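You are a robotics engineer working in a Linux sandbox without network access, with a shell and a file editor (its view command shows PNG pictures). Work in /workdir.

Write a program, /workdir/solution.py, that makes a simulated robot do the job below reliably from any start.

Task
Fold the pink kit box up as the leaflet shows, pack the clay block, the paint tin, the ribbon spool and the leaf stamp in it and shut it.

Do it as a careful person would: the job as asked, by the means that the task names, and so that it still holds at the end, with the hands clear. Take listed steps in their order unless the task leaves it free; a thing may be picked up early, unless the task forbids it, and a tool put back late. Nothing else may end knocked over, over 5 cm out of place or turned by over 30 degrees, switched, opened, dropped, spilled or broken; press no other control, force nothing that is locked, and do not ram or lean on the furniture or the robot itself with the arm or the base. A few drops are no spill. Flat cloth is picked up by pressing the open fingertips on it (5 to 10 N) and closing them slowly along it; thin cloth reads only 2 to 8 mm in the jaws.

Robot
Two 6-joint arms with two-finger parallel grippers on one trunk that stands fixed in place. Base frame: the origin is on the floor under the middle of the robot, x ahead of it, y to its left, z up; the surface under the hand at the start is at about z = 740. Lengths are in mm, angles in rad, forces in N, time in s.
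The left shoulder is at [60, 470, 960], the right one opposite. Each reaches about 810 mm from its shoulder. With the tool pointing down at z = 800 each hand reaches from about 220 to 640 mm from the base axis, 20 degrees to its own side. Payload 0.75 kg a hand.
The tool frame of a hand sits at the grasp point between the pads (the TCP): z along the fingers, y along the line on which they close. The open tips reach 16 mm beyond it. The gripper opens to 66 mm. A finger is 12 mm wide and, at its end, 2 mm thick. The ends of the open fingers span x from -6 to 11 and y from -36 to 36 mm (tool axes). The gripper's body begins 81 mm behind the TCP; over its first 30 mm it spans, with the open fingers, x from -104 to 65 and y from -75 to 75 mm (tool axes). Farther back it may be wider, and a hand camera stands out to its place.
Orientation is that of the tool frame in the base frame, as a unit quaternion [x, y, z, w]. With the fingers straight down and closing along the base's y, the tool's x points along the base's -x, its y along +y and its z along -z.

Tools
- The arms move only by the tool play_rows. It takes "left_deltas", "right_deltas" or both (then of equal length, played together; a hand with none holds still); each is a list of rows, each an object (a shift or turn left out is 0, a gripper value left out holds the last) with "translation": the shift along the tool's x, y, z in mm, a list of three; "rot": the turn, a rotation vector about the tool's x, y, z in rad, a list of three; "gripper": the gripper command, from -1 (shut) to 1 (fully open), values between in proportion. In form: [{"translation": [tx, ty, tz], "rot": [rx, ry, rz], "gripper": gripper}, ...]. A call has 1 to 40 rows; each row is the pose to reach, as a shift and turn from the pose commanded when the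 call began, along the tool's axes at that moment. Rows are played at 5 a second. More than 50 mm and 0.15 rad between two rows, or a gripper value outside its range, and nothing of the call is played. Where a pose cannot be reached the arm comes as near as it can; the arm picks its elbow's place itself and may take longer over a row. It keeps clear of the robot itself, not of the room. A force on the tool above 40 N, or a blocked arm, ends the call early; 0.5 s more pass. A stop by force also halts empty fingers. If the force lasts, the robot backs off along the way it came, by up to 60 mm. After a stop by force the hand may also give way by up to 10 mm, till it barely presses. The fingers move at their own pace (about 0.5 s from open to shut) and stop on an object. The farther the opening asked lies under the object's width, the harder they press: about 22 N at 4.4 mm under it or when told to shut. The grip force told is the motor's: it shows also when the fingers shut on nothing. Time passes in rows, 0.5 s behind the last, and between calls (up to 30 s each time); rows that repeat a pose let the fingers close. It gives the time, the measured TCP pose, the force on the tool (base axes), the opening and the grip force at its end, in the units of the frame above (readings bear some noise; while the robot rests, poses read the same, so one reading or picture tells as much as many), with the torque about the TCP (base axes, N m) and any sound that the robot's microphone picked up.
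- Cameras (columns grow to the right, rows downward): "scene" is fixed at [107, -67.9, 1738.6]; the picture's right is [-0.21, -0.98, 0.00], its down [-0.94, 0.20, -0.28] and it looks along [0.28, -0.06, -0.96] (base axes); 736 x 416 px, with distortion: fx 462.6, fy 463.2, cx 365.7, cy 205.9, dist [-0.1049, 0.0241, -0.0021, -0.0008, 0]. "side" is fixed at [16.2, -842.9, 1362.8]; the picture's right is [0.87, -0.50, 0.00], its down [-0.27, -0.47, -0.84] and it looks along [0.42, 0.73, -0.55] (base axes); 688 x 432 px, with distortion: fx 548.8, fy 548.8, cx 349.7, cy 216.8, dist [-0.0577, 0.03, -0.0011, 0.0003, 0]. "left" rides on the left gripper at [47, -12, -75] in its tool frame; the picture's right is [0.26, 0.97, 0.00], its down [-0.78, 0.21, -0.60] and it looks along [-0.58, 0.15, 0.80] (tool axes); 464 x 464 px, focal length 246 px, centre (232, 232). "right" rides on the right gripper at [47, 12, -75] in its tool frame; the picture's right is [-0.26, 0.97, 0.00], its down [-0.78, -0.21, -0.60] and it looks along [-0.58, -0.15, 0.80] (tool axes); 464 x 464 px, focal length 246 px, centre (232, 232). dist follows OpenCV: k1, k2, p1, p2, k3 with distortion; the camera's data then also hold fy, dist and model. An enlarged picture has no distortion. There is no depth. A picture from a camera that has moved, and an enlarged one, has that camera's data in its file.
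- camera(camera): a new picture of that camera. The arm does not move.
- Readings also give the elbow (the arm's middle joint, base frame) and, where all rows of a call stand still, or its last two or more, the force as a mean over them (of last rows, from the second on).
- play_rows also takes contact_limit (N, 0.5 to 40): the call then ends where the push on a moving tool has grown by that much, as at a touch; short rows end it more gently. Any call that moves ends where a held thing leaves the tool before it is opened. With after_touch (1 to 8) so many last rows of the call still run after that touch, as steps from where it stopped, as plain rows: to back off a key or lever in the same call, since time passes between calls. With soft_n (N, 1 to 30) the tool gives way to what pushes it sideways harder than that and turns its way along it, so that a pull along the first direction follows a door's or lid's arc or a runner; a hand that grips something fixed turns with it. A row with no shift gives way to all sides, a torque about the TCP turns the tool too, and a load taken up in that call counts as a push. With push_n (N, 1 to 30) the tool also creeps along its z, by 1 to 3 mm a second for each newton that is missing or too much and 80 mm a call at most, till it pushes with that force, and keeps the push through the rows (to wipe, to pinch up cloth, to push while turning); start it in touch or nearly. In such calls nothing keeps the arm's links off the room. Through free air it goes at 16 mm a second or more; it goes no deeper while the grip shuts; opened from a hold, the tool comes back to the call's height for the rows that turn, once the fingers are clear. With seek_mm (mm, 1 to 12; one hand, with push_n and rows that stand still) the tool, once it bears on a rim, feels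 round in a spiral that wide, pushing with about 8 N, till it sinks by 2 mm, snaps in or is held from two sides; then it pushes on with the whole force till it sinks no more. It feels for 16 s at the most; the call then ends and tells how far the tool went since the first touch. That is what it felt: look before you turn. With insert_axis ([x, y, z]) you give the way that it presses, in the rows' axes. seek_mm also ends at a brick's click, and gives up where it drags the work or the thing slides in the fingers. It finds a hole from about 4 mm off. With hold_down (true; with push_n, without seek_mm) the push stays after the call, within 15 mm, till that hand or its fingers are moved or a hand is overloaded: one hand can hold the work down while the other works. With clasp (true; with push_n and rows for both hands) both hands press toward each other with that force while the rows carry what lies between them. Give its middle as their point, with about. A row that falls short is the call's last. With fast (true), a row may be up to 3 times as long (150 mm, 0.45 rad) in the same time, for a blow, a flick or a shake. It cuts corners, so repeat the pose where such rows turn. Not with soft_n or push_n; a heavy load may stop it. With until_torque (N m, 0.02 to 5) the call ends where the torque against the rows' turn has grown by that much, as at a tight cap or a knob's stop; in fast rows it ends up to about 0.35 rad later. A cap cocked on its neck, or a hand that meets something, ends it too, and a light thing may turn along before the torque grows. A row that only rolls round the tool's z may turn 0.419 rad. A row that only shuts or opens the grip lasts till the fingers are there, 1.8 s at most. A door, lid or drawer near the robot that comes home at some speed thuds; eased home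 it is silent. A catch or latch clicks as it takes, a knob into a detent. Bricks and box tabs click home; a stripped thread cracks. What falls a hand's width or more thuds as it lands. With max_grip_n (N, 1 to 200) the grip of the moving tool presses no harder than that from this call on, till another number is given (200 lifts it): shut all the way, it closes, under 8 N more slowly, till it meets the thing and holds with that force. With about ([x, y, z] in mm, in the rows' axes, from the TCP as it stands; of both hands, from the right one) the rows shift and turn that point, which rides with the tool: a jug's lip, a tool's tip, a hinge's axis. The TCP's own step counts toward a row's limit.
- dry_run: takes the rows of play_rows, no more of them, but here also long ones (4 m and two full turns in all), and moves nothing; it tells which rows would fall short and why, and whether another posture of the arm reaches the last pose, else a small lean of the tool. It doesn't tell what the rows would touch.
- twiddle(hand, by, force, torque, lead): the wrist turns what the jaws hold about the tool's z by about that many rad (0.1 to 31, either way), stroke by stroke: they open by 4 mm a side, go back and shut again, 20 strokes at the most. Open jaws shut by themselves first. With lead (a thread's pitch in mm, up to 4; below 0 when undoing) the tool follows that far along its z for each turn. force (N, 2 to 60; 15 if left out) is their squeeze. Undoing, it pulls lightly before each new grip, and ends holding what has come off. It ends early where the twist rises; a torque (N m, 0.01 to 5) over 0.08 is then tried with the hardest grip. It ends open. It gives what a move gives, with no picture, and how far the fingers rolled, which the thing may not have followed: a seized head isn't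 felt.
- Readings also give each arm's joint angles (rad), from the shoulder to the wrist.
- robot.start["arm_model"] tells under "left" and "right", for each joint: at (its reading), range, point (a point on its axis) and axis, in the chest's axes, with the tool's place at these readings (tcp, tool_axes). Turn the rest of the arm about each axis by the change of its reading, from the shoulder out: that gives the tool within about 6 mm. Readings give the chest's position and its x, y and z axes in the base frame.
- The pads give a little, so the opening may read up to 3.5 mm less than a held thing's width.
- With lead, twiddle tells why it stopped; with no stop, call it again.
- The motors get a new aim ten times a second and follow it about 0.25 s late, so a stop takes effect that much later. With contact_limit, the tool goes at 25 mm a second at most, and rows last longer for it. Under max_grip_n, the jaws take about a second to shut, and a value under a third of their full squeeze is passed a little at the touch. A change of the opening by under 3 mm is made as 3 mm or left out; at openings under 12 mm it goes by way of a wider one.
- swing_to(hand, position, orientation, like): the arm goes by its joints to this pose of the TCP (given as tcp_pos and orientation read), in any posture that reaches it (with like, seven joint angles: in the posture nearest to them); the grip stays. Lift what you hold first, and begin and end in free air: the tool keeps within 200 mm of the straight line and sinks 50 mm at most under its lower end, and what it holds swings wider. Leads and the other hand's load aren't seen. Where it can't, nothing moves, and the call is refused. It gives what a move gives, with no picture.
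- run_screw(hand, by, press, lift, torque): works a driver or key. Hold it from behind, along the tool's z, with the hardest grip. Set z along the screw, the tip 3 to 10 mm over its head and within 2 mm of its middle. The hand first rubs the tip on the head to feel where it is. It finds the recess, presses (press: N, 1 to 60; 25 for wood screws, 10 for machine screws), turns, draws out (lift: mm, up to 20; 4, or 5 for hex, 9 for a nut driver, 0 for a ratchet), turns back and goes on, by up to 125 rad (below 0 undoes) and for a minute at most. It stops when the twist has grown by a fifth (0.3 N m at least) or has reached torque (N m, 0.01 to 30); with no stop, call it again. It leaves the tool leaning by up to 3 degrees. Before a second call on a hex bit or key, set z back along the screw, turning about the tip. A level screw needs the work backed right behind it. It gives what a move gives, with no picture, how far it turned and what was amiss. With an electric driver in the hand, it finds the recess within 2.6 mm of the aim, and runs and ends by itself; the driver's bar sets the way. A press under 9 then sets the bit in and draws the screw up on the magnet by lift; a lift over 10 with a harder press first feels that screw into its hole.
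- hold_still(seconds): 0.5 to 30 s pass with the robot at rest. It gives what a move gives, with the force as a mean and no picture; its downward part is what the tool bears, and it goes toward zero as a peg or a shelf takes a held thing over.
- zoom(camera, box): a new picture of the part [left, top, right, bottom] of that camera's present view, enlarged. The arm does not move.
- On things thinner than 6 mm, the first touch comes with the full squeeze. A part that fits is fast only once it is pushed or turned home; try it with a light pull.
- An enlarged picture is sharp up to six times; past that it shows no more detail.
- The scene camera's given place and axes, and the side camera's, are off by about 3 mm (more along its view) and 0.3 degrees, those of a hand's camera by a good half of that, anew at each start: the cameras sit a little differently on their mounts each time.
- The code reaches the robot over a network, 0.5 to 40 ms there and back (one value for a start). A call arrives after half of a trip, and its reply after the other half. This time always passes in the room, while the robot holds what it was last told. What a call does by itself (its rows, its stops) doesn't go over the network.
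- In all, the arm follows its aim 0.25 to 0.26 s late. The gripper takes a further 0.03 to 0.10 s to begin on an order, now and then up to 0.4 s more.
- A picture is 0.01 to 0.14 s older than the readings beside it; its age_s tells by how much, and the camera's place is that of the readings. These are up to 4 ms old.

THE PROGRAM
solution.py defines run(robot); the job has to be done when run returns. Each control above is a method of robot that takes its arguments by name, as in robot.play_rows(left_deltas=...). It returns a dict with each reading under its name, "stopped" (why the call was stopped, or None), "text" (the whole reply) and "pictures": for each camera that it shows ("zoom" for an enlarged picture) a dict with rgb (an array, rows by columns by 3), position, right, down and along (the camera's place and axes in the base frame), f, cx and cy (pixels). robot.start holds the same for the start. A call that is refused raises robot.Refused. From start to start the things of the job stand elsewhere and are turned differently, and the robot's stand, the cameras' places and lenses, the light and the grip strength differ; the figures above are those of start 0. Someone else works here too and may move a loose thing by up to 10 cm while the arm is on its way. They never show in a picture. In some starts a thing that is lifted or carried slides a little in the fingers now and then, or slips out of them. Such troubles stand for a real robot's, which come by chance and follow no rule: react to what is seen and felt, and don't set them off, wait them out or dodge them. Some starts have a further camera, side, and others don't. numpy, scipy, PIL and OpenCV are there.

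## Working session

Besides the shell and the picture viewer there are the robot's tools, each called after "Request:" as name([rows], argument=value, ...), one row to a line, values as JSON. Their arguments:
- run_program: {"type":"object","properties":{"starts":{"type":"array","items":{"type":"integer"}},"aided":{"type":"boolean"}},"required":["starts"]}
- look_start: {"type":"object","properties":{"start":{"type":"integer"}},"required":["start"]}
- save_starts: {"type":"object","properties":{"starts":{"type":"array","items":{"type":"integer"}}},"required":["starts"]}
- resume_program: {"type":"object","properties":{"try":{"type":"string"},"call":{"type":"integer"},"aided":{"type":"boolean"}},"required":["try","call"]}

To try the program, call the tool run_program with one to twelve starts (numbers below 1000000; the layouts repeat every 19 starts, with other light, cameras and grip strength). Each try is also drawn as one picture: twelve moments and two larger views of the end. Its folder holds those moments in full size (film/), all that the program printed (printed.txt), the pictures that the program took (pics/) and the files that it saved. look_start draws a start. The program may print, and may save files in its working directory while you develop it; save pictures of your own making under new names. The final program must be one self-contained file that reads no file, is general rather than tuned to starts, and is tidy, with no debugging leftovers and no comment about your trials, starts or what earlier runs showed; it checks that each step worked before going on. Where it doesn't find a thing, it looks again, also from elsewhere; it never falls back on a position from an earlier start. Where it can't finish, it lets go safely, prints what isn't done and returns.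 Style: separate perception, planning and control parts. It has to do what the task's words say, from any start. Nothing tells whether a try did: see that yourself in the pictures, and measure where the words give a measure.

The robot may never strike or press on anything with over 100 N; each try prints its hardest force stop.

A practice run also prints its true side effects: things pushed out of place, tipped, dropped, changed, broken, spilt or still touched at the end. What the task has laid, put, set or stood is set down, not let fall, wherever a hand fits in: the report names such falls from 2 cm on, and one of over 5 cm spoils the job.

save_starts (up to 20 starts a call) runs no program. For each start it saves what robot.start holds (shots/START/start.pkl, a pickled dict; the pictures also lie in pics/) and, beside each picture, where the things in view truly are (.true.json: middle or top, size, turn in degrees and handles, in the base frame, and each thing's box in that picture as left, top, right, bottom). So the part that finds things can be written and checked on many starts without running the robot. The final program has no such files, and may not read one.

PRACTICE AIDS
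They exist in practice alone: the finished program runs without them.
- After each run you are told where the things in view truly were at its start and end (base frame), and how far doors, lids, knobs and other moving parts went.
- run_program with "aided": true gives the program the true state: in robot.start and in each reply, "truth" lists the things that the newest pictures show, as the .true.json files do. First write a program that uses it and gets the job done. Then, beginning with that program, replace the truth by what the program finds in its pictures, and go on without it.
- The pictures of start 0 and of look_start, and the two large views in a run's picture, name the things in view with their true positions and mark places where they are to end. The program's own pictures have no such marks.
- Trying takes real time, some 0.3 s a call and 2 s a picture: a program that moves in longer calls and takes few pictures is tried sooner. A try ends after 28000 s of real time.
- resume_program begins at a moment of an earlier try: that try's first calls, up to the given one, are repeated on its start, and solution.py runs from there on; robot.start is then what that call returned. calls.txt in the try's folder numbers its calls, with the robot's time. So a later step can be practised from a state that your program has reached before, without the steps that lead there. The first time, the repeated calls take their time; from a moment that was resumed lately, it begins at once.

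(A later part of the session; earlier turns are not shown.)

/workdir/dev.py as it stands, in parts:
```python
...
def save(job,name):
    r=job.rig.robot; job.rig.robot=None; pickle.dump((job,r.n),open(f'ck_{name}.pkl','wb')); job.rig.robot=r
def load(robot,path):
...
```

View /workdir/tmp/a.png

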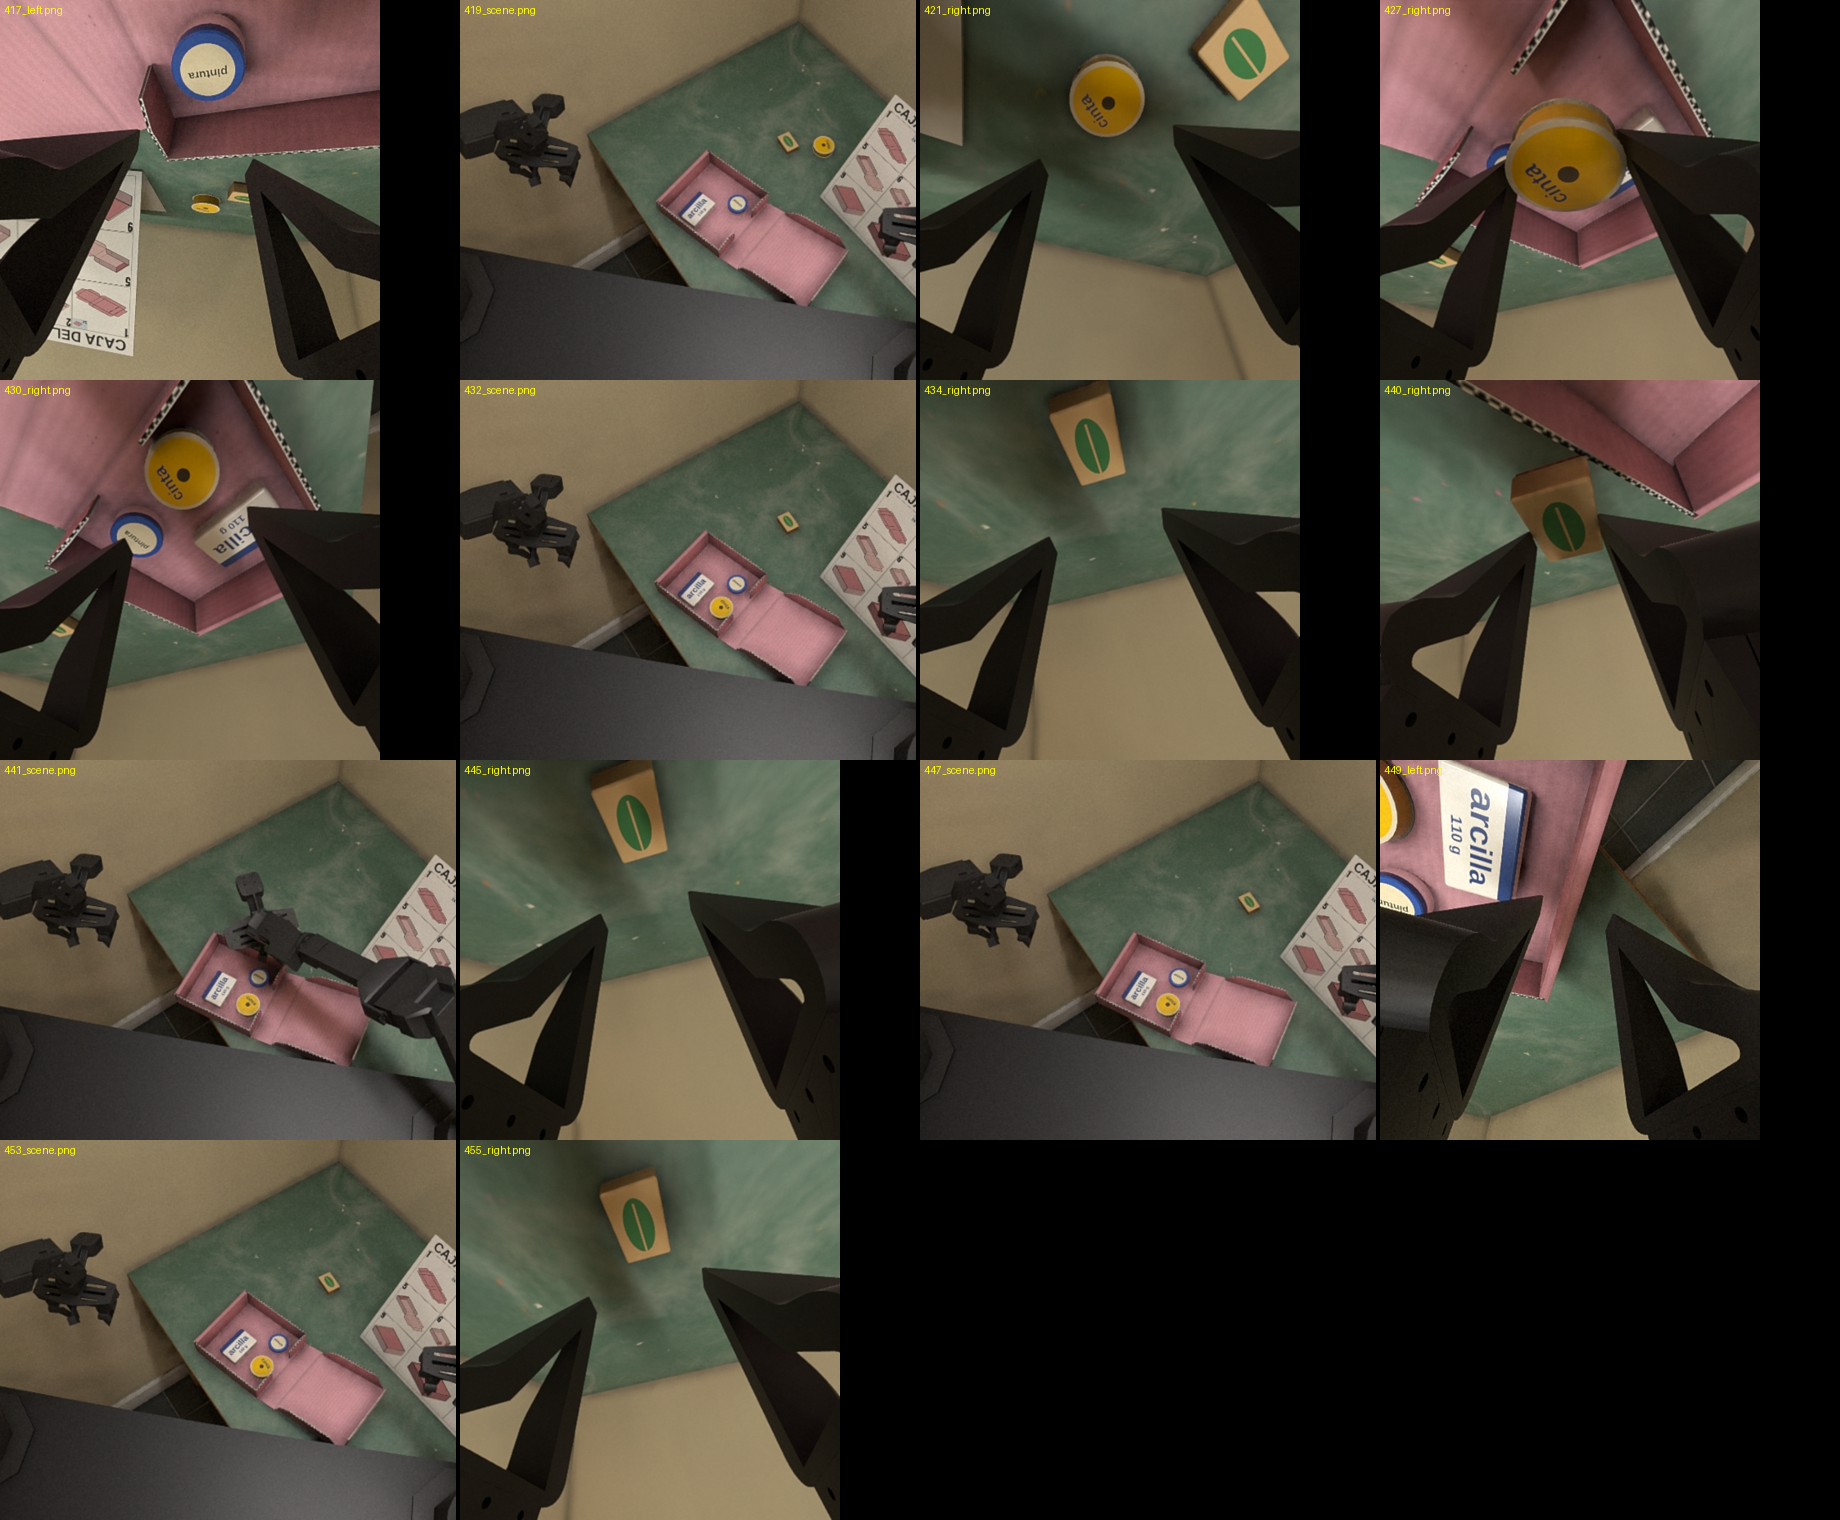

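```bash
cd /workdir && for f in 421_right 427_right 434_right 440_right 455_right 460_right 464_right 470_right; do echo $f; python3 -c "
import json;d=json.load(open('runs/088_start162/pics/$f.json'));print({k:(v if k in('position','along','age_s') else None) for k,v in d.items() if k in('position','along','age_s')})"; done; grep -n "def putting_ways" -A32 src/5_planning.py; grep -n "^def route" -A50 src/5_planning.py; grep -n "class Room" -A40 src/5_planning.py
```

```text
421_right
{'position': [544.2, -238.6, 897.6], 'along': [0.7042, -0.18, -0.6869], 'age_s': 0.052}
427_right
{'position': [296.5, -64.7, 885.9], 'along': [0.6952, 0.2151, -0.6858], 'age_s': 0.025}
434_right
{'position': [525.6, -200.8, 874.5], 'along': [0.7654, 0.4564, -0.4536], 'age_s': 0.03}
440_right
{'position': [376.7, -41.7, 863.4], 'along': [0.8503, 0.3366, -0.4046], 'age_s': 0.029}
455_right
{'position': [535.6, -199.1, 886.6], 'along': [0.7079, 0.3762, -0.5977], 'age_s': 0.044}
460_right
{'position': [536.1, -202.2, 884.8], 'along': [0.7095, 0.3735, -0.5976], 'age_s': 0.026}
464_right
{'position': [546.5, -260.3, 901.4], 'along': [0.5787, 0.3543, -0.7346], 'age_s': 0.027}
470_right
{'position': [410.5, -59.7, 889.3], 'along': [0.4647, 0.5005, -0.7304], 'age_s': 0.037}
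724:def putting_ways(thing, grip):
725-    """Down with a thing till it stands."""
726-    *above, down = (way._replace(gap=0) for way in grip_ways(thing, grip, 0, 40 if thing.foot[2] == TABLE_Z else 57))
727-    return above + [down, down._replace(push=-2 * UP)]
728-
729-
730-def leaving_ways(thing, grip):
731-    high, low, down = grip_ways(thing, grip, LEAVING_SLACK, HOVER)
732-    return [down] * 3 + [low._replace(step=10), high]
733-
734-
735-def grips(thing):
736-    closings = range(0, 360, 30) if thing.kind.round else (90, 270) if thing.kind.size[0] > 56 else range(0, 360, 90)
737-    skews, pitches = ((0,), (0,)) if thing.kind.round else ((0, 16, -16), (0, 8, -8))
738-    return [Grip(closing + skew, pitch, lean, 1)
739-            for closing, skew, pitch, lean in itertools.product(closings, skews, pitches, LEANS + (38, -38, 45, -45))]
740-
741-
742-def grip_cost(thing, grip):
743-    skew, lengthwise = grip.closing - squared(thing, grip).closing, grip_width(thing, grip) > min(thing.kind.size[:2])
744-    return abs(grip.lean) / 4 + abs(grip.pitch) + abs(skew) * 0.7 + 3 * lengthwise
745-
746-
747-def best_transfer(arms, thing, targets, room, tried=()):
748-    """A stroke that takes the thing, its grip, and the target where the same grip sets it down.
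749-
750-    targets are pairs of the thing as it is to lie and the cost of that. A hand and grip that were tried cost more.
751-    """
752-    def stroke(hand, grip, slack, cost):
753-        return Stroke(hand, partial(grip_ways, grip=grip, slack=slack, rise=HOVER), cost)
754-
755-    def takes(slack):
756-        strokes = [stroke(hand, grip, slack, grip_cost(thing, grip) + 8 * tried.count((hand, squared(thing, grip))))
100:def route(arm, goal, room, other, laden=False):
101-    """Rows that take a hand to a goal through free air, or None. A load is carried level, and as low as it can be."""
102-    start, others = arm.goal._replace(push=NO_FORCE), other.spheres([other.aim])
103-
104-    def least(rows):
105-        spheres = arm.spheres(rows)
106-        lowest = np.min(spheres[0][..., 2] - spheres[1]) - TABLE_Z
107-        tips = spheres[0][:, [0, FINGERS // 2]].mean(1)
108-        return min(room.clearance(*spheres), apart(spheres, others), room.headroom(tips) if laden else lowest - 10)
109-
110-    last = Row(arm.joints(goal.tip, goal.R), goal.gap, NO_FORCE)
111-    needed = min(5, least([arm.aim]) - 1, least([last]) - 1)
112-    home = arm.joints(HOME[arm.hand].tip, HOME[arm.hand].R)
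113-    low, high = sorted((start.tip[2], goal.tip[2]))
114-    plain = list(itertools.product(([], [home]), (0, 15, 30, 50, 80, 120)))
115-    tries = [(stops, low + rise, False) for stops, rise in plain + list(detours(arm.aim.q, last.q, home))]
116-    if laden:
117-        roundabout = [stops for stops, _ in itertools.islice(detours(arm.aim.q, last.q), 40)]
118-        tries = ([([], top, True) for top in np.arange(high, CARRYING_Z, 4)]
119-                 + [(stops, max(high, CARRYING_Z - 4), True) for stops in roundabout] + tries)
120-    for stops, top, level in tries:
121-        try:
122-            up, down = (way._replace(tip=way.tip + max(top - way.tip[2], 0) * UP) for way in (start, goal))
123-            rows, descent = arm.line([up]), arm.line([goal], down)
124-            for q in stops + [arm.joints(down.tip, down.R)]:
125-                across = arm.sweep(rows[-1].q, q, goal.gap)
126-                rows += [arm.at_height(row, top) for row in across] if level else across
127-        except Trouble:
128-            continue
129-        if all(comfortable(row.q) for row in rows * level) and least(rows + descent) >= needed:
130-            return rows + descent
131-    return None
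132-
133-
134-# ---- strokes on the box. A crease that was bent by some angle springs back about half way.
135-
136-HOLD_FORCE, SLIDE_FORCE, EDGE_FORCE, PLANT_FORCE = 21.0, 17.0, 14.0, 6.0
137-SETTING_TIME = 25  # s for which a crease is held, so that it sets and springs back less
138-LIFTED_REST, BACK_REST = 14, 24  # where the back wall rests under the lid's weight, once lifted and once upright
139-SCOOP_LID, SCOOP_TILT = 67, 53  # how far the lid is bent, and the guiding finger leans, when the flap is scooped in
140-LEANS = (0, 10, -10, 20, -20, 30, -30)
141-
142-
143-def spring_back(bent):
144-    return 0.53 * max(bent - 7, 0)
145-
146-
147-def crease_moment(length, bent):
148-    """What a crease takes on its first bending, in N mm. It gives way at about 20 degrees."""
149-    return length * np.interp(bent, (0, 20, 30, 60, 90, 130, 175), (0, 2.4, 2.25, 1.5, 1.25, 1.9, 2.7))
150-
17:class Room:
18-    """What a hand must keep clear of. Its fingers may come up to what is touchable."""
19-
20-    def __init__(self, solid, touchable=NOTHING):
21-        far = [[0.0, 0.0, 0.0]]
22-        self.for_fingers = cKDTree(np.vstack([solid, far]))
23-        self.for_body = cKDTree(np.vstack([solid, touchable, far]))
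24-
25-    def headroom(self, tips):
26-        """How far a thing that is held at these points stays above what lies below it."""
27-        points = self.for_body.data
28-        below = np.where(cdist(tips[:, :2], points[:, :2]) < 42, points[:, 2], TABLE_Z)
29-        return np.min(tips[:, 2] - below.max(1)) - 14
30-
31-    def clearance(self, centres, radii):
32-        """How far the spheres of some postures stay outside the margins, at the least."""
33-        fingers, body = centres[:, :FINGERS], centres[:, FINGERS:]
34-        chest = np.maximum(centres[..., 0] - CHEST, centres[..., 2] - 860)
35-        return min(np.min(np.minimum(chest - 15, WALL - 8 - centres @ ALONG) - radii),
36-                   np.min(self.for_fingers.query(fingers)[0] - radii[:, :FINGERS]),
37-                   np.min(np.minimum(self.for_body.query(body)[0], body[..., 2] - TABLE_Z) - radii[:, FINGERS:]) - 6)
38-
39-
40-def standing(cloud):
41-    return cloud[cloud[:, 2] > TABLE_Z + 7]
42-
43-
44-def apart(one, other):
45-    """How far two arms' spheres stay outside their margin."""
46-    (a, a_radii), (b, b_radii) = one, other
47-    return np.min(cdist(a.reshape(-1, 3), b.reshape(-1, 3)) - a_radii.reshape(-1, 1) - b_radii.ravel()) - 15
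48-
49-
50-def feasible(arms, strokes, subject, room):
51-    """The strokes that can be reached and keep clear, best first."""
52-    plans = []
53-    for stroke in strokes:
54-        ways = stroke.ways(subject)
55-        ways = ways[:-1:1 + len(ways) // 14] + [way for way in ways if way.folds or way.dwell] + ways[-1:]
56-        if not all(comfortable(inverse(stroke.hand, way.tip - way.R @ TIP, way.R)) for way in ways):
57-            continue
```

```bash
cd /workdir && cat src/4_control.py; grep -n "KINDS" -B12 -A50 src/1_geometry.py | sed -n 1,130p
```

```text
# ========================================================================= control

STIFFNESS = np.array([190, 350, 280, 65, 120, 50.0])  # of the joints, N m / rad
BRACING = 0.5                                        # the share of a push that the other hand takes
LOAD_FRICTION = 0.7                                  # the share of a load by which a lifting shoulder's friction grows
MOST_LEAD = 15.0                                     # how far a hand aims beyond its way at the most
ROW_SHIFT, ROW_TURN = 42.0, 0.13                     # the most that one row moves

# A place for the fingertips, with the force that they are to exert there, the row length on the way
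# to it, the directions in which they must truly get there, those in which they feel for the work,
# the folds that the hand's camera must show there, the seconds that they stay there, and the part of
# the stroke that it belongs to. A Row is the same in joint angles.
Way = namedtuple("Way", "tip R gap push step firm feel folds dwell part",
                 defaults=(NO_FORCE, ROW_SHIFT, (), (), None, 0, ""))
EVERY_WAY = tuple(np.eye(3))
Row = namedtuple("Row", "q gap push planted", defaults=(False,))


def friction_band(q):
    """How far each joint's command must lead it, when moving back and when moving forth."""
    reach = UPPER_ARM[0] * np.cos(q[1]) + UPPER_ARM[2] * np.sin(q[1]) + FOREARM * np.sin(q[1] + q[2])
    return (np.array([-4, -9 - 0.077 * reach, -16, -5, -6.5, -6]) / 1000,
            np.array([3, -4, 3.5, 5, 6.5, 6]) / 1000)


class Arm:
    """One arm: its readings, their errors, and the commands that make up for soft joints."""

    def __init__(self, hand, belief, reply):
        self.hand, self.belief = hand, belief
        self.read(reply)
        self.aim, self.lead = Row(self.q, OPEN, NO_FORCE), np.zeros(6)
        self.lose_track()

    def read(self, reply):
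        self.q = np.delete(reply[self.hand + "_joint angles"], 2)
        self.tcp = np.array(reply[self.hand + "_tcp_pos"])
        self.R = Rotation.from_quat(reply[self.hand + "_orientation"]).as_matrix()
        self.gap = reply[self.hand + "_finger_gap"]

    def lose_track(self):
        """A stop has set the command to one that keeps the arm where it reads."""
        self.command, self.loaded = self.q + np.mean(friction_band(self.q), 0), self.q
        self.aim = Row(self.q, self.aim.gap, NO_FORCE)
        self.tracked = False

    def corrected(self, q, tcp, R):
        error = self.belief.hand_error(self.hand, q)
        R = spin(error[3:]) @ R
        return tcp + error[:3] + R @ TIP, R

    @property
    def tip(self):
        """Where the fingertips truly are."""
        return self.corrected(self.q, self.tcp, self.R)[0]

    @property
    def goal(self):
        """Where the fingertips were last sent."""
        return Way(*self.pose(self.aim), self.aim.gap, self.aim.push)

    def pose(self, row):
        return self.corrected(row.q, *forward(self.hand, row.q)[:2])

    def joints(self, tip, R):
        """The joint readings at which the hand truly has this pose."""
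        q = inverse(self.hand, tip - R @ TIP, R)
        for _ in range(2):
            if q is not None:
                error = self.belief.hand_error(self.hand, q)
                q = inverse(self.hand, tip - R @ TIP - error[:3], spin(-error[3:]) @ R)
        if q is None:
            raise Trouble(f"the {self.hand} hand cannot reach {np.round(tip)}")
        return q

    def spheres(self, rows):
        """Centres and radii of the spheres that hold the hand and forearm, for each row."""
        faults = self.belief.mean[self.belief.index[self.hand]]
        centres, radii = zip(*(balls(self.hand, row.q + faults[:6], row.gap) for row in rows))
        return np.array(centres) + faults[8:11], np.array(radii)

    def line(self, ways, start=None):
        """Rows that lead the fingertips along straight lines through the ways."""
        rows, last = [], start or self.goal
        for way in ways:
            twist = rotvec(last.R.T @ way.R)
            count = int(max(1, np.ceil(np.linalg.norm(way.tip - last.tip) / way.step),
                            np.ceil(np.linalg.norm(twist) / ROW_TURN), np.ceil(abs(way.gap - last.gap) / 22),
                            np.ceil(np.linalg.norm(way.push - last.push) / 5)))
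            for part in np.arange(1, count + 1) / count:
                q = self.joints(last.tip + part * (way.tip - last.tip), last.R @ spin(part * twist))
                rows.append(Row(q, last.gap + part * (way.gap - last.gap), last.push + part * (way.push - last.push)))
            last = way
        return rows

    def sweep(self, start, end, gap):
        """Rows that turn all joints evenly from one posture to another."""
        poses = [forward(self.hand, q) for q in np.linspace(start, end, 9)]
        pace = max(max(np.linalg.norm(b.tcp - a.tcp) / ROW_SHIFT, np.linalg.norm(rotvec(a.R.T @ b.R)) / ROW_TURN)
                   for a, b in zip(poses, poses[1:]))
        return [Row(q, gap, NO_FORCE) for q in np.linspace(start, end, int(8 * pace) + 2)[1:]]

    def at_height(self, row, z):
        """The row with its fingertips moved up or down to a height."""
        tip, R = self.pose(row)
        return row._replace(q=self.joints(np.r_[tip[:2], z], R))

    def commands(self, rows):
        """Joint commands, with the gap as a seventh value, led by what friction and the push will cost."""
        commands = [np.r_[self.command, self.aim.gap]]
        for row in rows:
            posture = forward(self.hand, row.q)
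            wrench = np.r_[row.push, np.cross(posture.R @ TIP, row.push)]
            loaded = row.q + posture.jacobian.T @ wrench / 1000 / STIFFNESS
            low, high = friction_band(row.q)
            low[1] = min(low[1] + LOAD_FRICTION * (loaded[1] - row.q[1]), high[1] - 0.01)
            moving = np.clip((loaded - self.loaded) / 0.002, -1, 1) * (not row.planted)
            self.lead = np.clip(self.lead + np.abs(moving) * (np.where(moving > 0, high, low) - self.lead), low, high)
            self.aim, self.loaded, self.command = row, loaded, loaded + self.lead
            commands.append(np.r_[self.command, row.gap])
        return np.array(commands)

    def strides(self, commands):
        """The step between each two commands, as a share of the longest row allowed."""
        poses = [forward(self.hand, command) for command in commands]
        return [max(np.linalg.norm(b.tcp - a.tcp) / 48, np.linalg.norm(rotvec(a.R.T @ b.R)) / 0.144)
                for a, b in zip(poses, poses[1:])]

    def deltas(self, commands):
        """All commands after the first, as rows for play_rows."""
        origin, *poses = (forward(self.hand, command) for command in commands)
        return [{"translation": (origin.R.T @ (pose.tcp - origin.tcp)).tolist(),
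                 "rot": rotvec(origin.R.T @ pose.R).tolist(),
                 "gripper": float(np.clip(2 * command[6] / OPEN - 1, -1, 1))}
                for pose, command in zip(poses, commands[1:])]


class Rig:
    """Both arms and the cameras."""

    def __init__(self, robot, belief):
        self.robot = robot
        self.arms = {hand: Arm(hand, belief, robot.start) for hand in HANDS}
        self.clicks = 0

    def call(self, control, **arguments):
        """Use one of the robot's controls that move it or let time pass, and take in its readings."""
        try:
            reply = control(**arguments)
        except self.robot.Refused as refusal:
            raise Trouble(f"a move was refused: {refusal}") from refusal
        self.clicks += sum(line.count("click") for line in reply["text"].splitlines() if line.startswith("heard"))
        for arm in self.arms.values():
            arm.read(reply)
        return reply

    def play(self, paths, **options):
        """Play rows for one hand or both."""
        count = max(map(len, paths.values()))
        commands = {hand: self.arms[hand].commands(rows + rows[-1:] * (count - len(rows)))
                    for hand, rows in paths.items()}
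        splits = np.ceil(np.max([self.arms[hand].strides(commands[hand]) for hand in paths], 0) + 1e-6)
        moments = np.concatenate([[0]] + [steps(i, i + 1, 1 / split + 1e-9) for i, split in enumerate(splits)])
        for first in range(0, len(moments) - 1, 40):
            deltas = {hand + "_deltas": self.arms[hand].deltas(np.column_stack(
                [np.interp(moments[first:first + 41], range(count + 1), column) for column in commands[hand].T]))
                for hand in paths}
            try:
                reply = self.call(self.robot.play_rows, **deltas, **options)
                fault = reply["stopped"] or ("out of reach" in reply["text"] and "a pose was out of reach")
                if fault:
                    raise (Slipped if "left the tool" in fault else Trouble)(f"a move ended early: {fault}")
            except Trouble:
                for hand in paths:
                    self.arms[hand].lose_track()
                raise

    def move(self, ways, **options):
        """Lead the fingertips of one hand or both along straight lines."""
        self.play({hand: self.arms[hand].line(path) for hand, path in ways.items()}, **options)

    def stroke(self, hand, ways, holder=None, shows=None):
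        """One hand makes a stroke while the other, if it holds the work down, braces against it.

        The hand aims beyond its firm ways by as much as it takes to get there.
        shows(shot, folds) judges the pictures that are taken on the way.
        """
        arm, bracing = self.arms[hand], self.arms[holder or OTHER[hand]]
        hold, held_at = bracing.aim._replace(push=bracing.aim.push * UP, planted=True), bracing.tip
        lead, beyond = np.zeros(3), np.zeros(3)

        def send(path):
            rows = arm.line([way._replace(tip=way.tip + beyond + lead * bool(way.firm)) for way in path])
            holding = [hold._replace(push=hold.push - BRACING * row.push * [1, 1, 0]) for row in rows]
            self.play({hand: rows, holder: holding} if holder else {hand: rows})

        while ways:
            pauses = (i + 1 for i, way in enumerate(ways) if way.firm or way.feel or way.folds or way.dwell)
            count = next(pauses, len(ways))
            path, last, ways = ways[:count], ways[count - 1], ways[count:]
            lead = lead * (count == 1)
            for _ in range(3):
                try:
                    send(path)
                except Slipped:
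                    if count > 1:
                        raise
                    continue
                miss = last.tip + beyond + (bracing.tip - held_at) * [1, 1, 0] - arm.tip
                miss = sum((axis * (miss @ axis) for axis in last.firm), np.zeros(3))
                lead, path = np.clip(lead + 0.6 * np.clip(miss, -8, 8), -MOST_LEAD, MOST_LEAD), [last]
                if np.linalg.norm(miss) < (4 if ways and ways[0].firm else 2.5):
                    break
            for direction in last.feel:
                beyond = beyond + direction * np.clip((arm.tip - last.tip - beyond) @ direction, 0, 7)
                held_at = bracing.tip
            if last.folds and not shows(self.shoot(hand), last.folds):
                raise Trouble(f"the card did not follow the {hand} hand")
            if last.dwell:
                self.call(self.robot.hold_still, seconds=last.dwell)

    def lift_off(self, *hands, gap=None):
        """The hands ease off, open to the gap if one is given, and rise from the work."""
        paths = {}
        for hand in hands:
            arm = self.arms[hand]
            there = arm.goal._replace(tip=arm.tip, push=NO_FORCE)
            opened = there._replace(gap=gap or there.gap)
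            rise = max(TABLE_Z + 74 - there.tip[2], 20) * UP
            paths[hand] = [there, opened, opened, opened._replace(tip=there.tip + rise, step=20)]
        self.move(paths, max_grip_n=200)

    def regain_track(self, hand):
        """Give the arm an absolute command, from which later rows can be reckoned. Needs free air."""
        arm = self.arms[hand]
        low, high = friction_band(arm.q)
        q = arm.q + (low + high) / 2
        pose = forward(hand, q)
        self.call(self.robot.swing_to, hand=hand, position=pose.tcp.tolist(),
                  orientation=Rotation.from_matrix(pose.R).as_quat().tolist(), like=np.insert(q, 2, 0.0).tolist())
        arm.command, arm.lead = q, np.clip(q - arm.q, low, high)
        arm.loaded = q - arm.lead
        arm.aim, arm.tracked = Row(arm.loaded, arm.aim.gap, NO_FORCE), True

    def shoot(self, camera):
        view = View(self.robot.camera(camera=camera)["pictures"][camera])
        if camera not in HANDS:
            return Shot(camera, view, None, view.origin)
        arm = self.arms[camera]
        for side in (1, -1):
            view.hide(arm.tcp + ((FINGER_HULL + [0, arm.gap / 2, 0]) * [1, side, 1]) @ arm.R.T)
        return Shot(camera, view, arm.q, arm.tcp)

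275-    grid = itertools.product(*(np.r_[a, steps(a, b, spacing)] for a, b in zip(low, high)))
276-    polygon = outline.astype(np.float32)
277-    return np.array([(u, v, CARD / 2) for u, v in grid if cv2.pointPolygonTest(polygon, (u, v), True) > -4])
278-
279-
280-SURFACES = {name: surface_samples(panel.outline) for name, panel in PANELS.items()}
281-
282-# ---- the things to pack: size, the grip that each takes, and its top as patches of colour.
283-# A patch is (shape, length, width, sideways offset, colour as a multiple of the table's).
284-
285-WHITE, BLUE, YELLOW = (2.3, 2.0, 2.3), (0.72, 0.8, 1.4), (2.4, 1.7, 0.3)
286-Kind = namedtuple("Kind", "size round grip patches")
287:KINDS = {
288-    "clay block": Kind((75, 50, 18), False, 6, [("box", 75, 50, 0, WHITE), ("box", 75, 9, 20.5, BLUE)]),
289-    "paint tin": Kind((46, 46, 19), True, 12, [("oval", 46, 46, 0, BLUE), ("oval", 35, 35, 0, WHITE)]),
290-    "ribbon spool": Kind((52, 52, 18), True, 8, [("oval", 52, 52, 0, WHITE), ("oval", 48, 48, 0, YELLOW)]),
291-    "leaf stamp": Kind((50, 34, 19), False, 12, [("box", 50, 34, 0, (2.0, 1.55, 1.3)),
292-                                                 ("oval", 37, 20, 0, (0.9, 1.2, 0.85))]),
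293-}
294-
295-
296-def ways_to_lie(kind):
297-    """A thing the right way up, and then as it may lie after a fall, when it is known by its outline alone."""
298-    length, width, height = kind.size
299-    return [kind] + [kind._replace(size=size, patches=[("oval" if kind.round else "box", *size[:2], 0, WHITE)])
300-                     for size in ((length, width, height), (length, height, width)) if size[2] < 40]
301-
302-
303-class Thing(namedtuple("Thing", "name foot yaw fallen", defaults=(0, 0))):
304-    """One of the things to pack; foot is the middle of its underside, and `fallen` picks one of its ways to lie."""
305-
306-    @property
307-    def kind(self):
308:        return ways_to_lie(KINDS[self.name])[self.fallen]
309-
310-    @property
311-    def radius(self):
312-        length, width, _ = self.kind.size
313-        return (length if self.kind.round else np.hypot(length, width)) / 2
314-
315-    def cloud(self):
316-        length, width, height = self.kind.size
317-        angles = np.linspace(0, 2 * np.pi, 32, endpoint=False)
318-        rim = np.c_[np.cos(angles), np.sin(angles)]
319-        if not self.kind.round:
320-            rim /= np.abs(rim).max(1, keepdims=True)
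321-        local = np.vstack([np.c_[rim * scale * [length / 2, width / 2], np.full(len(rim), z)]
322-                           for scale, z in ((1, 3), (1, height / 2), (1, height), (0.5, height))])
323-        return self.foot + local @ turn(UP, self.yaw).T
```

```bash
cd /workdir; grep -n "CARRYING_Z\|^TIP\|^HOVER\|^TABLE_Z\|^WALL_H\|^HEIGHT" src/*.py; sed -n 690,831p src/5_planning.py
```

```text
src/1_geometry.py:23:TABLE_Z = 740.0
src/1_geometry.py:83:TIP = np.array([3.0, 0.0, 16.0])  # midway between the fingertips, in tool axes
src/5_planning.py:10:CARRYING_Z = TABLE_Z + 74  # the fingertips stay below this with a load, where there is a way
src/5_planning.py:118:        tries = ([([], top, True) for top in np.arange(high, CARRYING_Z, 4)]
src/5_planning.py:119:                 + [(stops, max(high, CARRYING_Z - 4), True) for stops in roundabout] + tries)
src/5_planning.py:701:HOVER, SWEEP_MARGIN = 72.0, 9.0
def plan_slide(arms, box, goal, room):
    """Strokes with which both hands press on the flat card and slide it to a goal."""
    flat = [name for name, (R, _) in box.frames().items() if R[2, 2] > 0.997]
    spots = {hand: [(u, v, rank) for rank, (panel, u, v) in enumerate(SLIDE_SPOTS[hand]) if panel in flat]
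             for hand in HANDS}
    strokes = [[towing(press, goal) for press in presses([hand], spots[hand], SLIDE_FORCE)] for hand in HANDS]
    return best_pair(*(feasible(arms, one_hand, box, room) for one_hand in strokes))


# ---- strokes on the things

HOVER, SWEEP_MARGIN = 72.0, 9.0
TAKING_SLACK, TIGHT_SLACK, LEAVING_SLACK = 22.0, 12.0, 9.0  # how much wider than a thing the fingers open
Grip = namedtuple("Grip", "closing pitch lean flip")  # closing counts from the thing's length


def squared(thing, grip):
    """The grip once the closing jaws have turned the thing square between them."""
    return grip if thing.kind.round else grip._replace(closing=90 * round(grip.closing / 90))


def grip_width(thing, grip):
    return thing.kind.size[0 if squared(thing, grip).closing % 180 == 0 else 1]


def grip_ways(thing, grip, slack, rise):
    """Down around a thing, with the fingers `slack` wider than it."""
    R = tool_axes(heading(thing.yaw + grip.closing), *grip[1:])
    gap = min(OPEN, grip_width(thing, grip) + slack)
    tip = thing.foot + (6 + 6 * abs(R[2, 0]) + gap / 2 * abs(R[2, 1])) * UP
    close = Way(tip + (thing.kind.size[2] + 2) * UP, R, gap, step=20, firm=(R[:, 1],))
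    return [Way(tip + rise * UP, R, gap), close, Way(tip, R, gap, step=8)]


def putting_ways(thing, grip):
    """Down with a thing till it stands."""
    *above, down = (way._replace(gap=0) for way in grip_ways(thing, grip, 0, 40 if thing.foot[2] == TABLE_Z else 57))
    return above + [down, down._replace(push=-2 * UP)]


def leaving_ways(thing, grip):
    high, low, down = grip_ways(thing, grip, LEAVING_SLACK, HOVER)
    return [down] * 3 + [low._replace(step=10), high]


def grips(thing):
    closings = range(0, 360, 30) if thing.kind.round else (90, 270) if thing.kind.size[0] > 56 else range(0, 360, 90)
    skews, pitches = ((0,), (0,)) if thing.kind.round else ((0, 16, -16), (0, 8, -8))
    return [Grip(closing + skew, pitch, lean, 1)
            for closing, skew, pitch, lean in itertools.product(closings, skews, pitches, LEANS + (38, -38, 45, -45))]


def grip_cost(thing, grip):
    skew, lengthwise = grip.closing - squared(thing, grip).closing, grip_width(thing, grip) > min(thing.kind.size[:2])
    return abs(grip.lean) / 4 + abs(grip.pitch) + abs(skew) * 0.7 + 3 * lengthwise


def best_transfer(arms, thing, targets, room, tried=()):
    """A stroke that takes the thing, its grip, and the target where the same grip sets it down.

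    targets are pairs of the thing as it is to lie and the cost of that. A hand and grip that were tried cost more.
    """
    def stroke(hand, grip, slack, cost):
        return Stroke(hand, partial(grip_ways, grip=grip, slack=slack, rise=HOVER), cost)

    def takes(slack):
        strokes = [stroke(hand, grip, slack, grip_cost(thing, grip) + 8 * tried.count((hand, squared(thing, grip))))
                   for hand in HANDS for grip in grips(thing)]
        return feasible(arms, strokes, thing, room)

    choice, best_score = None, -np.inf
    for take in (takes(TAKING_SLACK) or takes(TIGHT_SLACK))[:12]:
        grip = squared(thing, take.stroke.ways.keywords["grip"])
        for target, cost in sorted(targets, key=lambda pair: pair[1]):
            cost += abs((target.yaw - thing.yaw + 180) % 360 - 180) / 60
            if take.score + BEST_SCORE - cost > best_score + 1:
                for put in feasible(arms, [stroke(take.stroke.hand, grip, LEAVING_SLACK, cost)], target, room):
                    if take.score + put.score > best_score:
                        choice, best_score = (take.stroke, grip, target), take.score + put.score
    if choice is None:
        raise NoRoom(f"no hand can take the {thing.name} to its place")
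    return choice


def plan_transfer(arms, thing, targets, box, others, tried):
    """Like best_transfer, but well clear of the back ears, and by way of a stop if no hand can go straight there."""
    ears_in = box.bent({name: 1.14 * box.angles[name] for name in ("back ear+", "back ear-")})
    room = Room(np.vstack([others, standing(box.cloud()), standing(ears_in.cloud())]))
    try:
        return best_transfer(arms, thing, targets, room, tried)
    except NoRoom:
        for stop in stops(thing, box, others):
            with contextlib.suppress(NoRoom):
                first = best_transfer(arms, thing, turned(stop, 0), room, tried)
                best_transfer(arms, first[2], targets, room)
                return first
        raise


def turned(thing, cost):
    return [(thing._replace(yaw=thing.yaw + twist), cost) for twist in range(-180, 180, 30)]


def table_spots(spacing):
    return [on_table(along, across) for along in np.arange(20, WALL - 55, spacing)
            for across in np.arange(170, 640, spacing)]


def parking_spots(thing, swept, others):
    """Places on the table, within reach, that are clear of what the box will sweep and of other things."""
    spots = table_spots(12)
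    rooms = np.minimum(gaps_to(swept, spots) - SWEEP_MARGIN - 7, gaps_to(others, spots) - 18) - thing.radius
    reaches = cdist(spots, list(SHOULDER.values())).min(1)
    costs = cdist(spots, [thing.foot])[:, 0] / 25 - np.minimum(rooms, 20) / 4 + np.maximum(reaches - 620, 0) / 10
    return [target for spot, room, reach, cost in zip(spots, rooms, reaches, costs)
            if room > 0 and reach < 730 and spot[0] > CHEST + 100
            for target in turned(thing._replace(foot=spot), cost)]


def stops(thing, box, others):
    """Places on the bare table or amid the flat card: those nearest to both shoulders, then some near the thing."""
    spots, card = table_spots(28), box.cloud()
    clear = gaps_to(np.vstack([others, standing(card)]), spots) > thing.radius + 25
    bare = gaps_to(card, spots) > thing.radius + 10
    on_card = np.abs(box.local(np.array(spots))[:, :2] - [40, 0]).max(1) < 55
    spots = np.array([np.r_[spot[:2], box.floor(spot)] for spot, good in zip(spots, clear & (bare | on_card))
                      if good and spot[0] > CHEST + 100]).reshape(-1, 3)
    reaches = cdist(spots, list(SHOULDER.values()))
    costs = (reaches.max(1), cdist(spots, [thing.foot])[:, 0] + 3 * np.maximum(reaches.min(1) - 690, 0))
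    return [thing._replace(foot=spot) for cost in costs for spot in spots[np.argsort(cost)[:12]]]


def packing_spots(thing, box, others):
    """Places in the quarters of the tray that are still free."""
    targets = []
    for u, v, du, dv in itertools.product((-42, 28), (-38, 38), (0, -7, 7), (0, -6, 6)):
        for twist in range(0, 360, 30 if thing.kind.size[0] < 56 else 90):
            target = thing._replace(foot=box.at(u + du, v + dv, CARD), yaw=box.yaw + twist)
            room = min(box.room_left(target), gaps_to(others, target.cloud()).min() - 4)
            if room > 4:
                targets.append((target, np.hypot(du, dv) / 6 - min(room, 12) / 2))
    return targets
```

```bash
cd /workdir && cat > tmp/t162.py <<'E'
import json, numpy as np, cv2, sys
sys.path.insert(0,'.')
import solution as S
def tool(f):
    d=json.load(open(f'runs/088_start162/pics/{f}.json'))
    C=np.array([d['right'],d['down'],d['along']]).T
    Ct=np.array([[-0.26,0.97,0],[-0.78,-0.21,-0.6],[-0.58,-0.15,0.8]]).T
    U,_,Vt=np.linalg.svd(C@Ct.T); R=U@Vt
    tcp=np.array(d['position'])-R@[47,12,-75]
    return d,C,R,tcp
for f in '421_right 427_right 434_right 440_right 445_right 464_right 470_right'.split():
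    d,C,R,tcp=tool(f)
    print(f,'tip',np.round(tcp+R@S.TIP,1),'z axis',np.round(R[:,2],2),'y',np.round(R[:,1],2))
E
python3 tmp/t162.py; python3 - <<'E'
from PIL import Image
d='/workdir/runs/088_start162/pics/'
S=Image.new('RGB',(1856,928))
for i,f in enumerate(['440_right','470_right']):
    S.paste(Image.open(d+f+'.png').convert('RGB').resize((928,928),Image.LANCZOS),(928*i,0))
S.save('/workdir/tmp/a.png')
E
```

```text
421_right tip [ 602.5 -255.2  815.9] z axis [ 0.16 -0.08 -0.98] y [-0.05  0.99 -0.09]
427_right tip [355.  -48.4 804.2] z axis [ 0.18  0.01 -0.98] y [-0.57  0.82 -0.09]
434_right tip [ 595.1 -158.7  813.1] z axis [ 0.36  0.25 -0.9 ] y [-0.68  0.73 -0.07]
440_right tip [455.2 -10.6 806.5] z axis [ 0.45  0.19 -0.87] y [-0.56  0.82 -0.1 ]
445_right tip [ 596.  -162.   813.7] z axis [ 0.37  0.25 -0.89] y [-0.67  0.74 -0.07]
464_right tip [ 593.9 -232.5  815.7] z axis [ 0.1   0.04 -0.99] y [-0.74  0.67 -0.05]
470_right tip [449.3 -20.1 804. ] z axis [ 0.1   0.06 -0.99] y [-0.9   0.43 -0.07]
```

View /workdir/tmp/a.png

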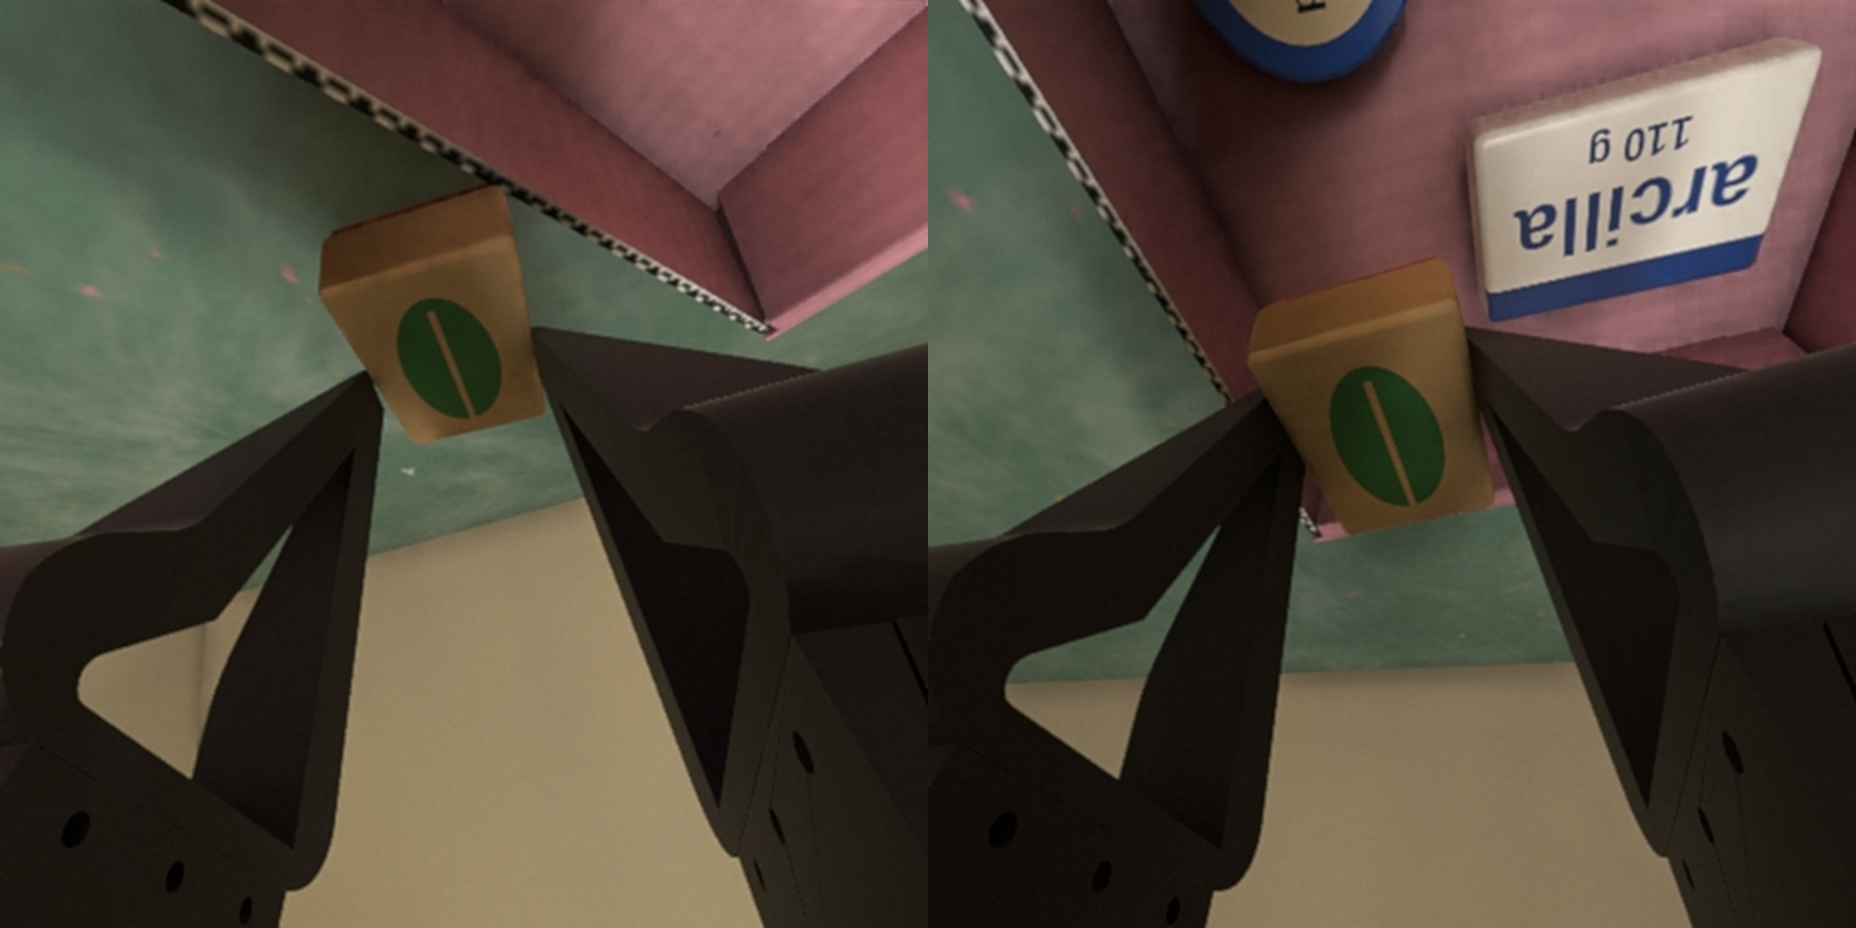

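```bash
cd /workdir && cat >> tmp/t162.py <<'E'
from scipy.optimize import least_squares
from scipy.spatial.transform import Rotation as Ro
for f in '434_right 445_right 455_right 460_right 464_right'.split():
    d,C,R,tcp=tool(f)
    im=cv2.cvtColor(cv2.imread(f'runs/088_start162/pics/{f}.png'),cv2.COLOR_BGR2RGB).astype(np.float32)
    big=cv2.resize(cv2.GaussianBlur(im,(0,0),0.7),None,fx=4,fy=4,interpolation=cv2.INTER_CUBIC)
    tan=(big[...,0]>1.18*big[...,1])&(big[...,0]>1.6*big[...,2])
    tan[900:]=0
    lev=np.percentile(big[...,0][tan],80)
    m=(tan&(big[...,0]>0.8*lev)).astype(np.uint8)
    c=max(cv2.findContours(m,cv2.RETR_EXTERNAL,cv2.CHAIN_APPROX_NONE)[0],key=cv2.contourArea)
    q=cv2.approxPolyDP(cv2.convexHull(c),25,True)[:,0]/4.0
    if len(q)!=4: print(f,'corners',len(q)); continue
    rays=np.c_[(q-232)/246,np.ones(4)]@C.T
    pts=np.array(d['position'])+rays*((759-d['position'][2])/rays[:,2:])
    sides=np.linalg.norm(pts-np.roll(pts,1,0),axis=1)
    print(f,'sides on z=759 by readings',np.round(sides,1),'cam above top',round(d['position'][2]-759,1),'scale',np.round(84*2/sides.sum(),3), 'tip z read',round((tcp+R@S.TIP)[2],1))
    best=None
    for sh in range(2):
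        obj=np.roll(np.array([[-25,-17,0],[25,-17,0],[25,17,0],[-25,17,0.]])[::-1],sh,0)
        ok,rv,tv=cv2.solvePnP(obj,q.astype(np.float64),np.array([[246,0,232],[0,246,232],[0,0,1.]]),None,flags=cv2.SOLVEPNP_IPPE)
        e=np.abs(cv2.projectPoints(obj,rv,tv,np.array([[246,0,232],[0,246,232],[0,0,1.]]),None)[0][:,0]-q).mean()
        Rm=cv2.Rodrigues(rv)[0]
        tipc=C.T@(tcp+R@S.TIP-np.array(d['position']))
        if best is None or e<best[0]: best=(e,(-Rm.T@tv)[2,0],(Rm.T@(tipc-tv[:,0]))[2])
    print('   pnp err %.2f cam above top %.1f tip above top %.1f'%best)
E
python3 tmp/t162.py | tail -10
```

```text
434_right sides on z=759 by readings [30.  41.8 30.4 43. ] cam above top 115.5 scale 1.157 tip z read 813.1
   pnp err 0.28 cam above top 129.9 tip above top 71.1
445_right sides on z=759 by readings [30.4 42.  29.5 42.6] cam above top 115.8 scale 1.162 tip z read 813.7
   pnp err 0.19 cam above top 130.8 tip above top 72.1
455_right sides on z=759 by readings [30.8 43.5 30.9 44.9] cam above top 127.6 scale 1.12 tip z read 812.4
   pnp err 0.20 cam above top 142.0 tip above top 68.5
460_right sides on z=759 by readings [47.9 32.9 35.3 30.6] cam above top 125.8 scale 1.145 tip z read 810.6
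   pnp err 2.99 cam above top 52.9 tip above top 24.8
464_right sides on z=759 by readings [31.2 44.8 31.4 45.2] cam above top 142.4 scale 1.101 tip z read 815.7
   pnp err 0.31 cam above top 156.7 tip above top 71.0
```

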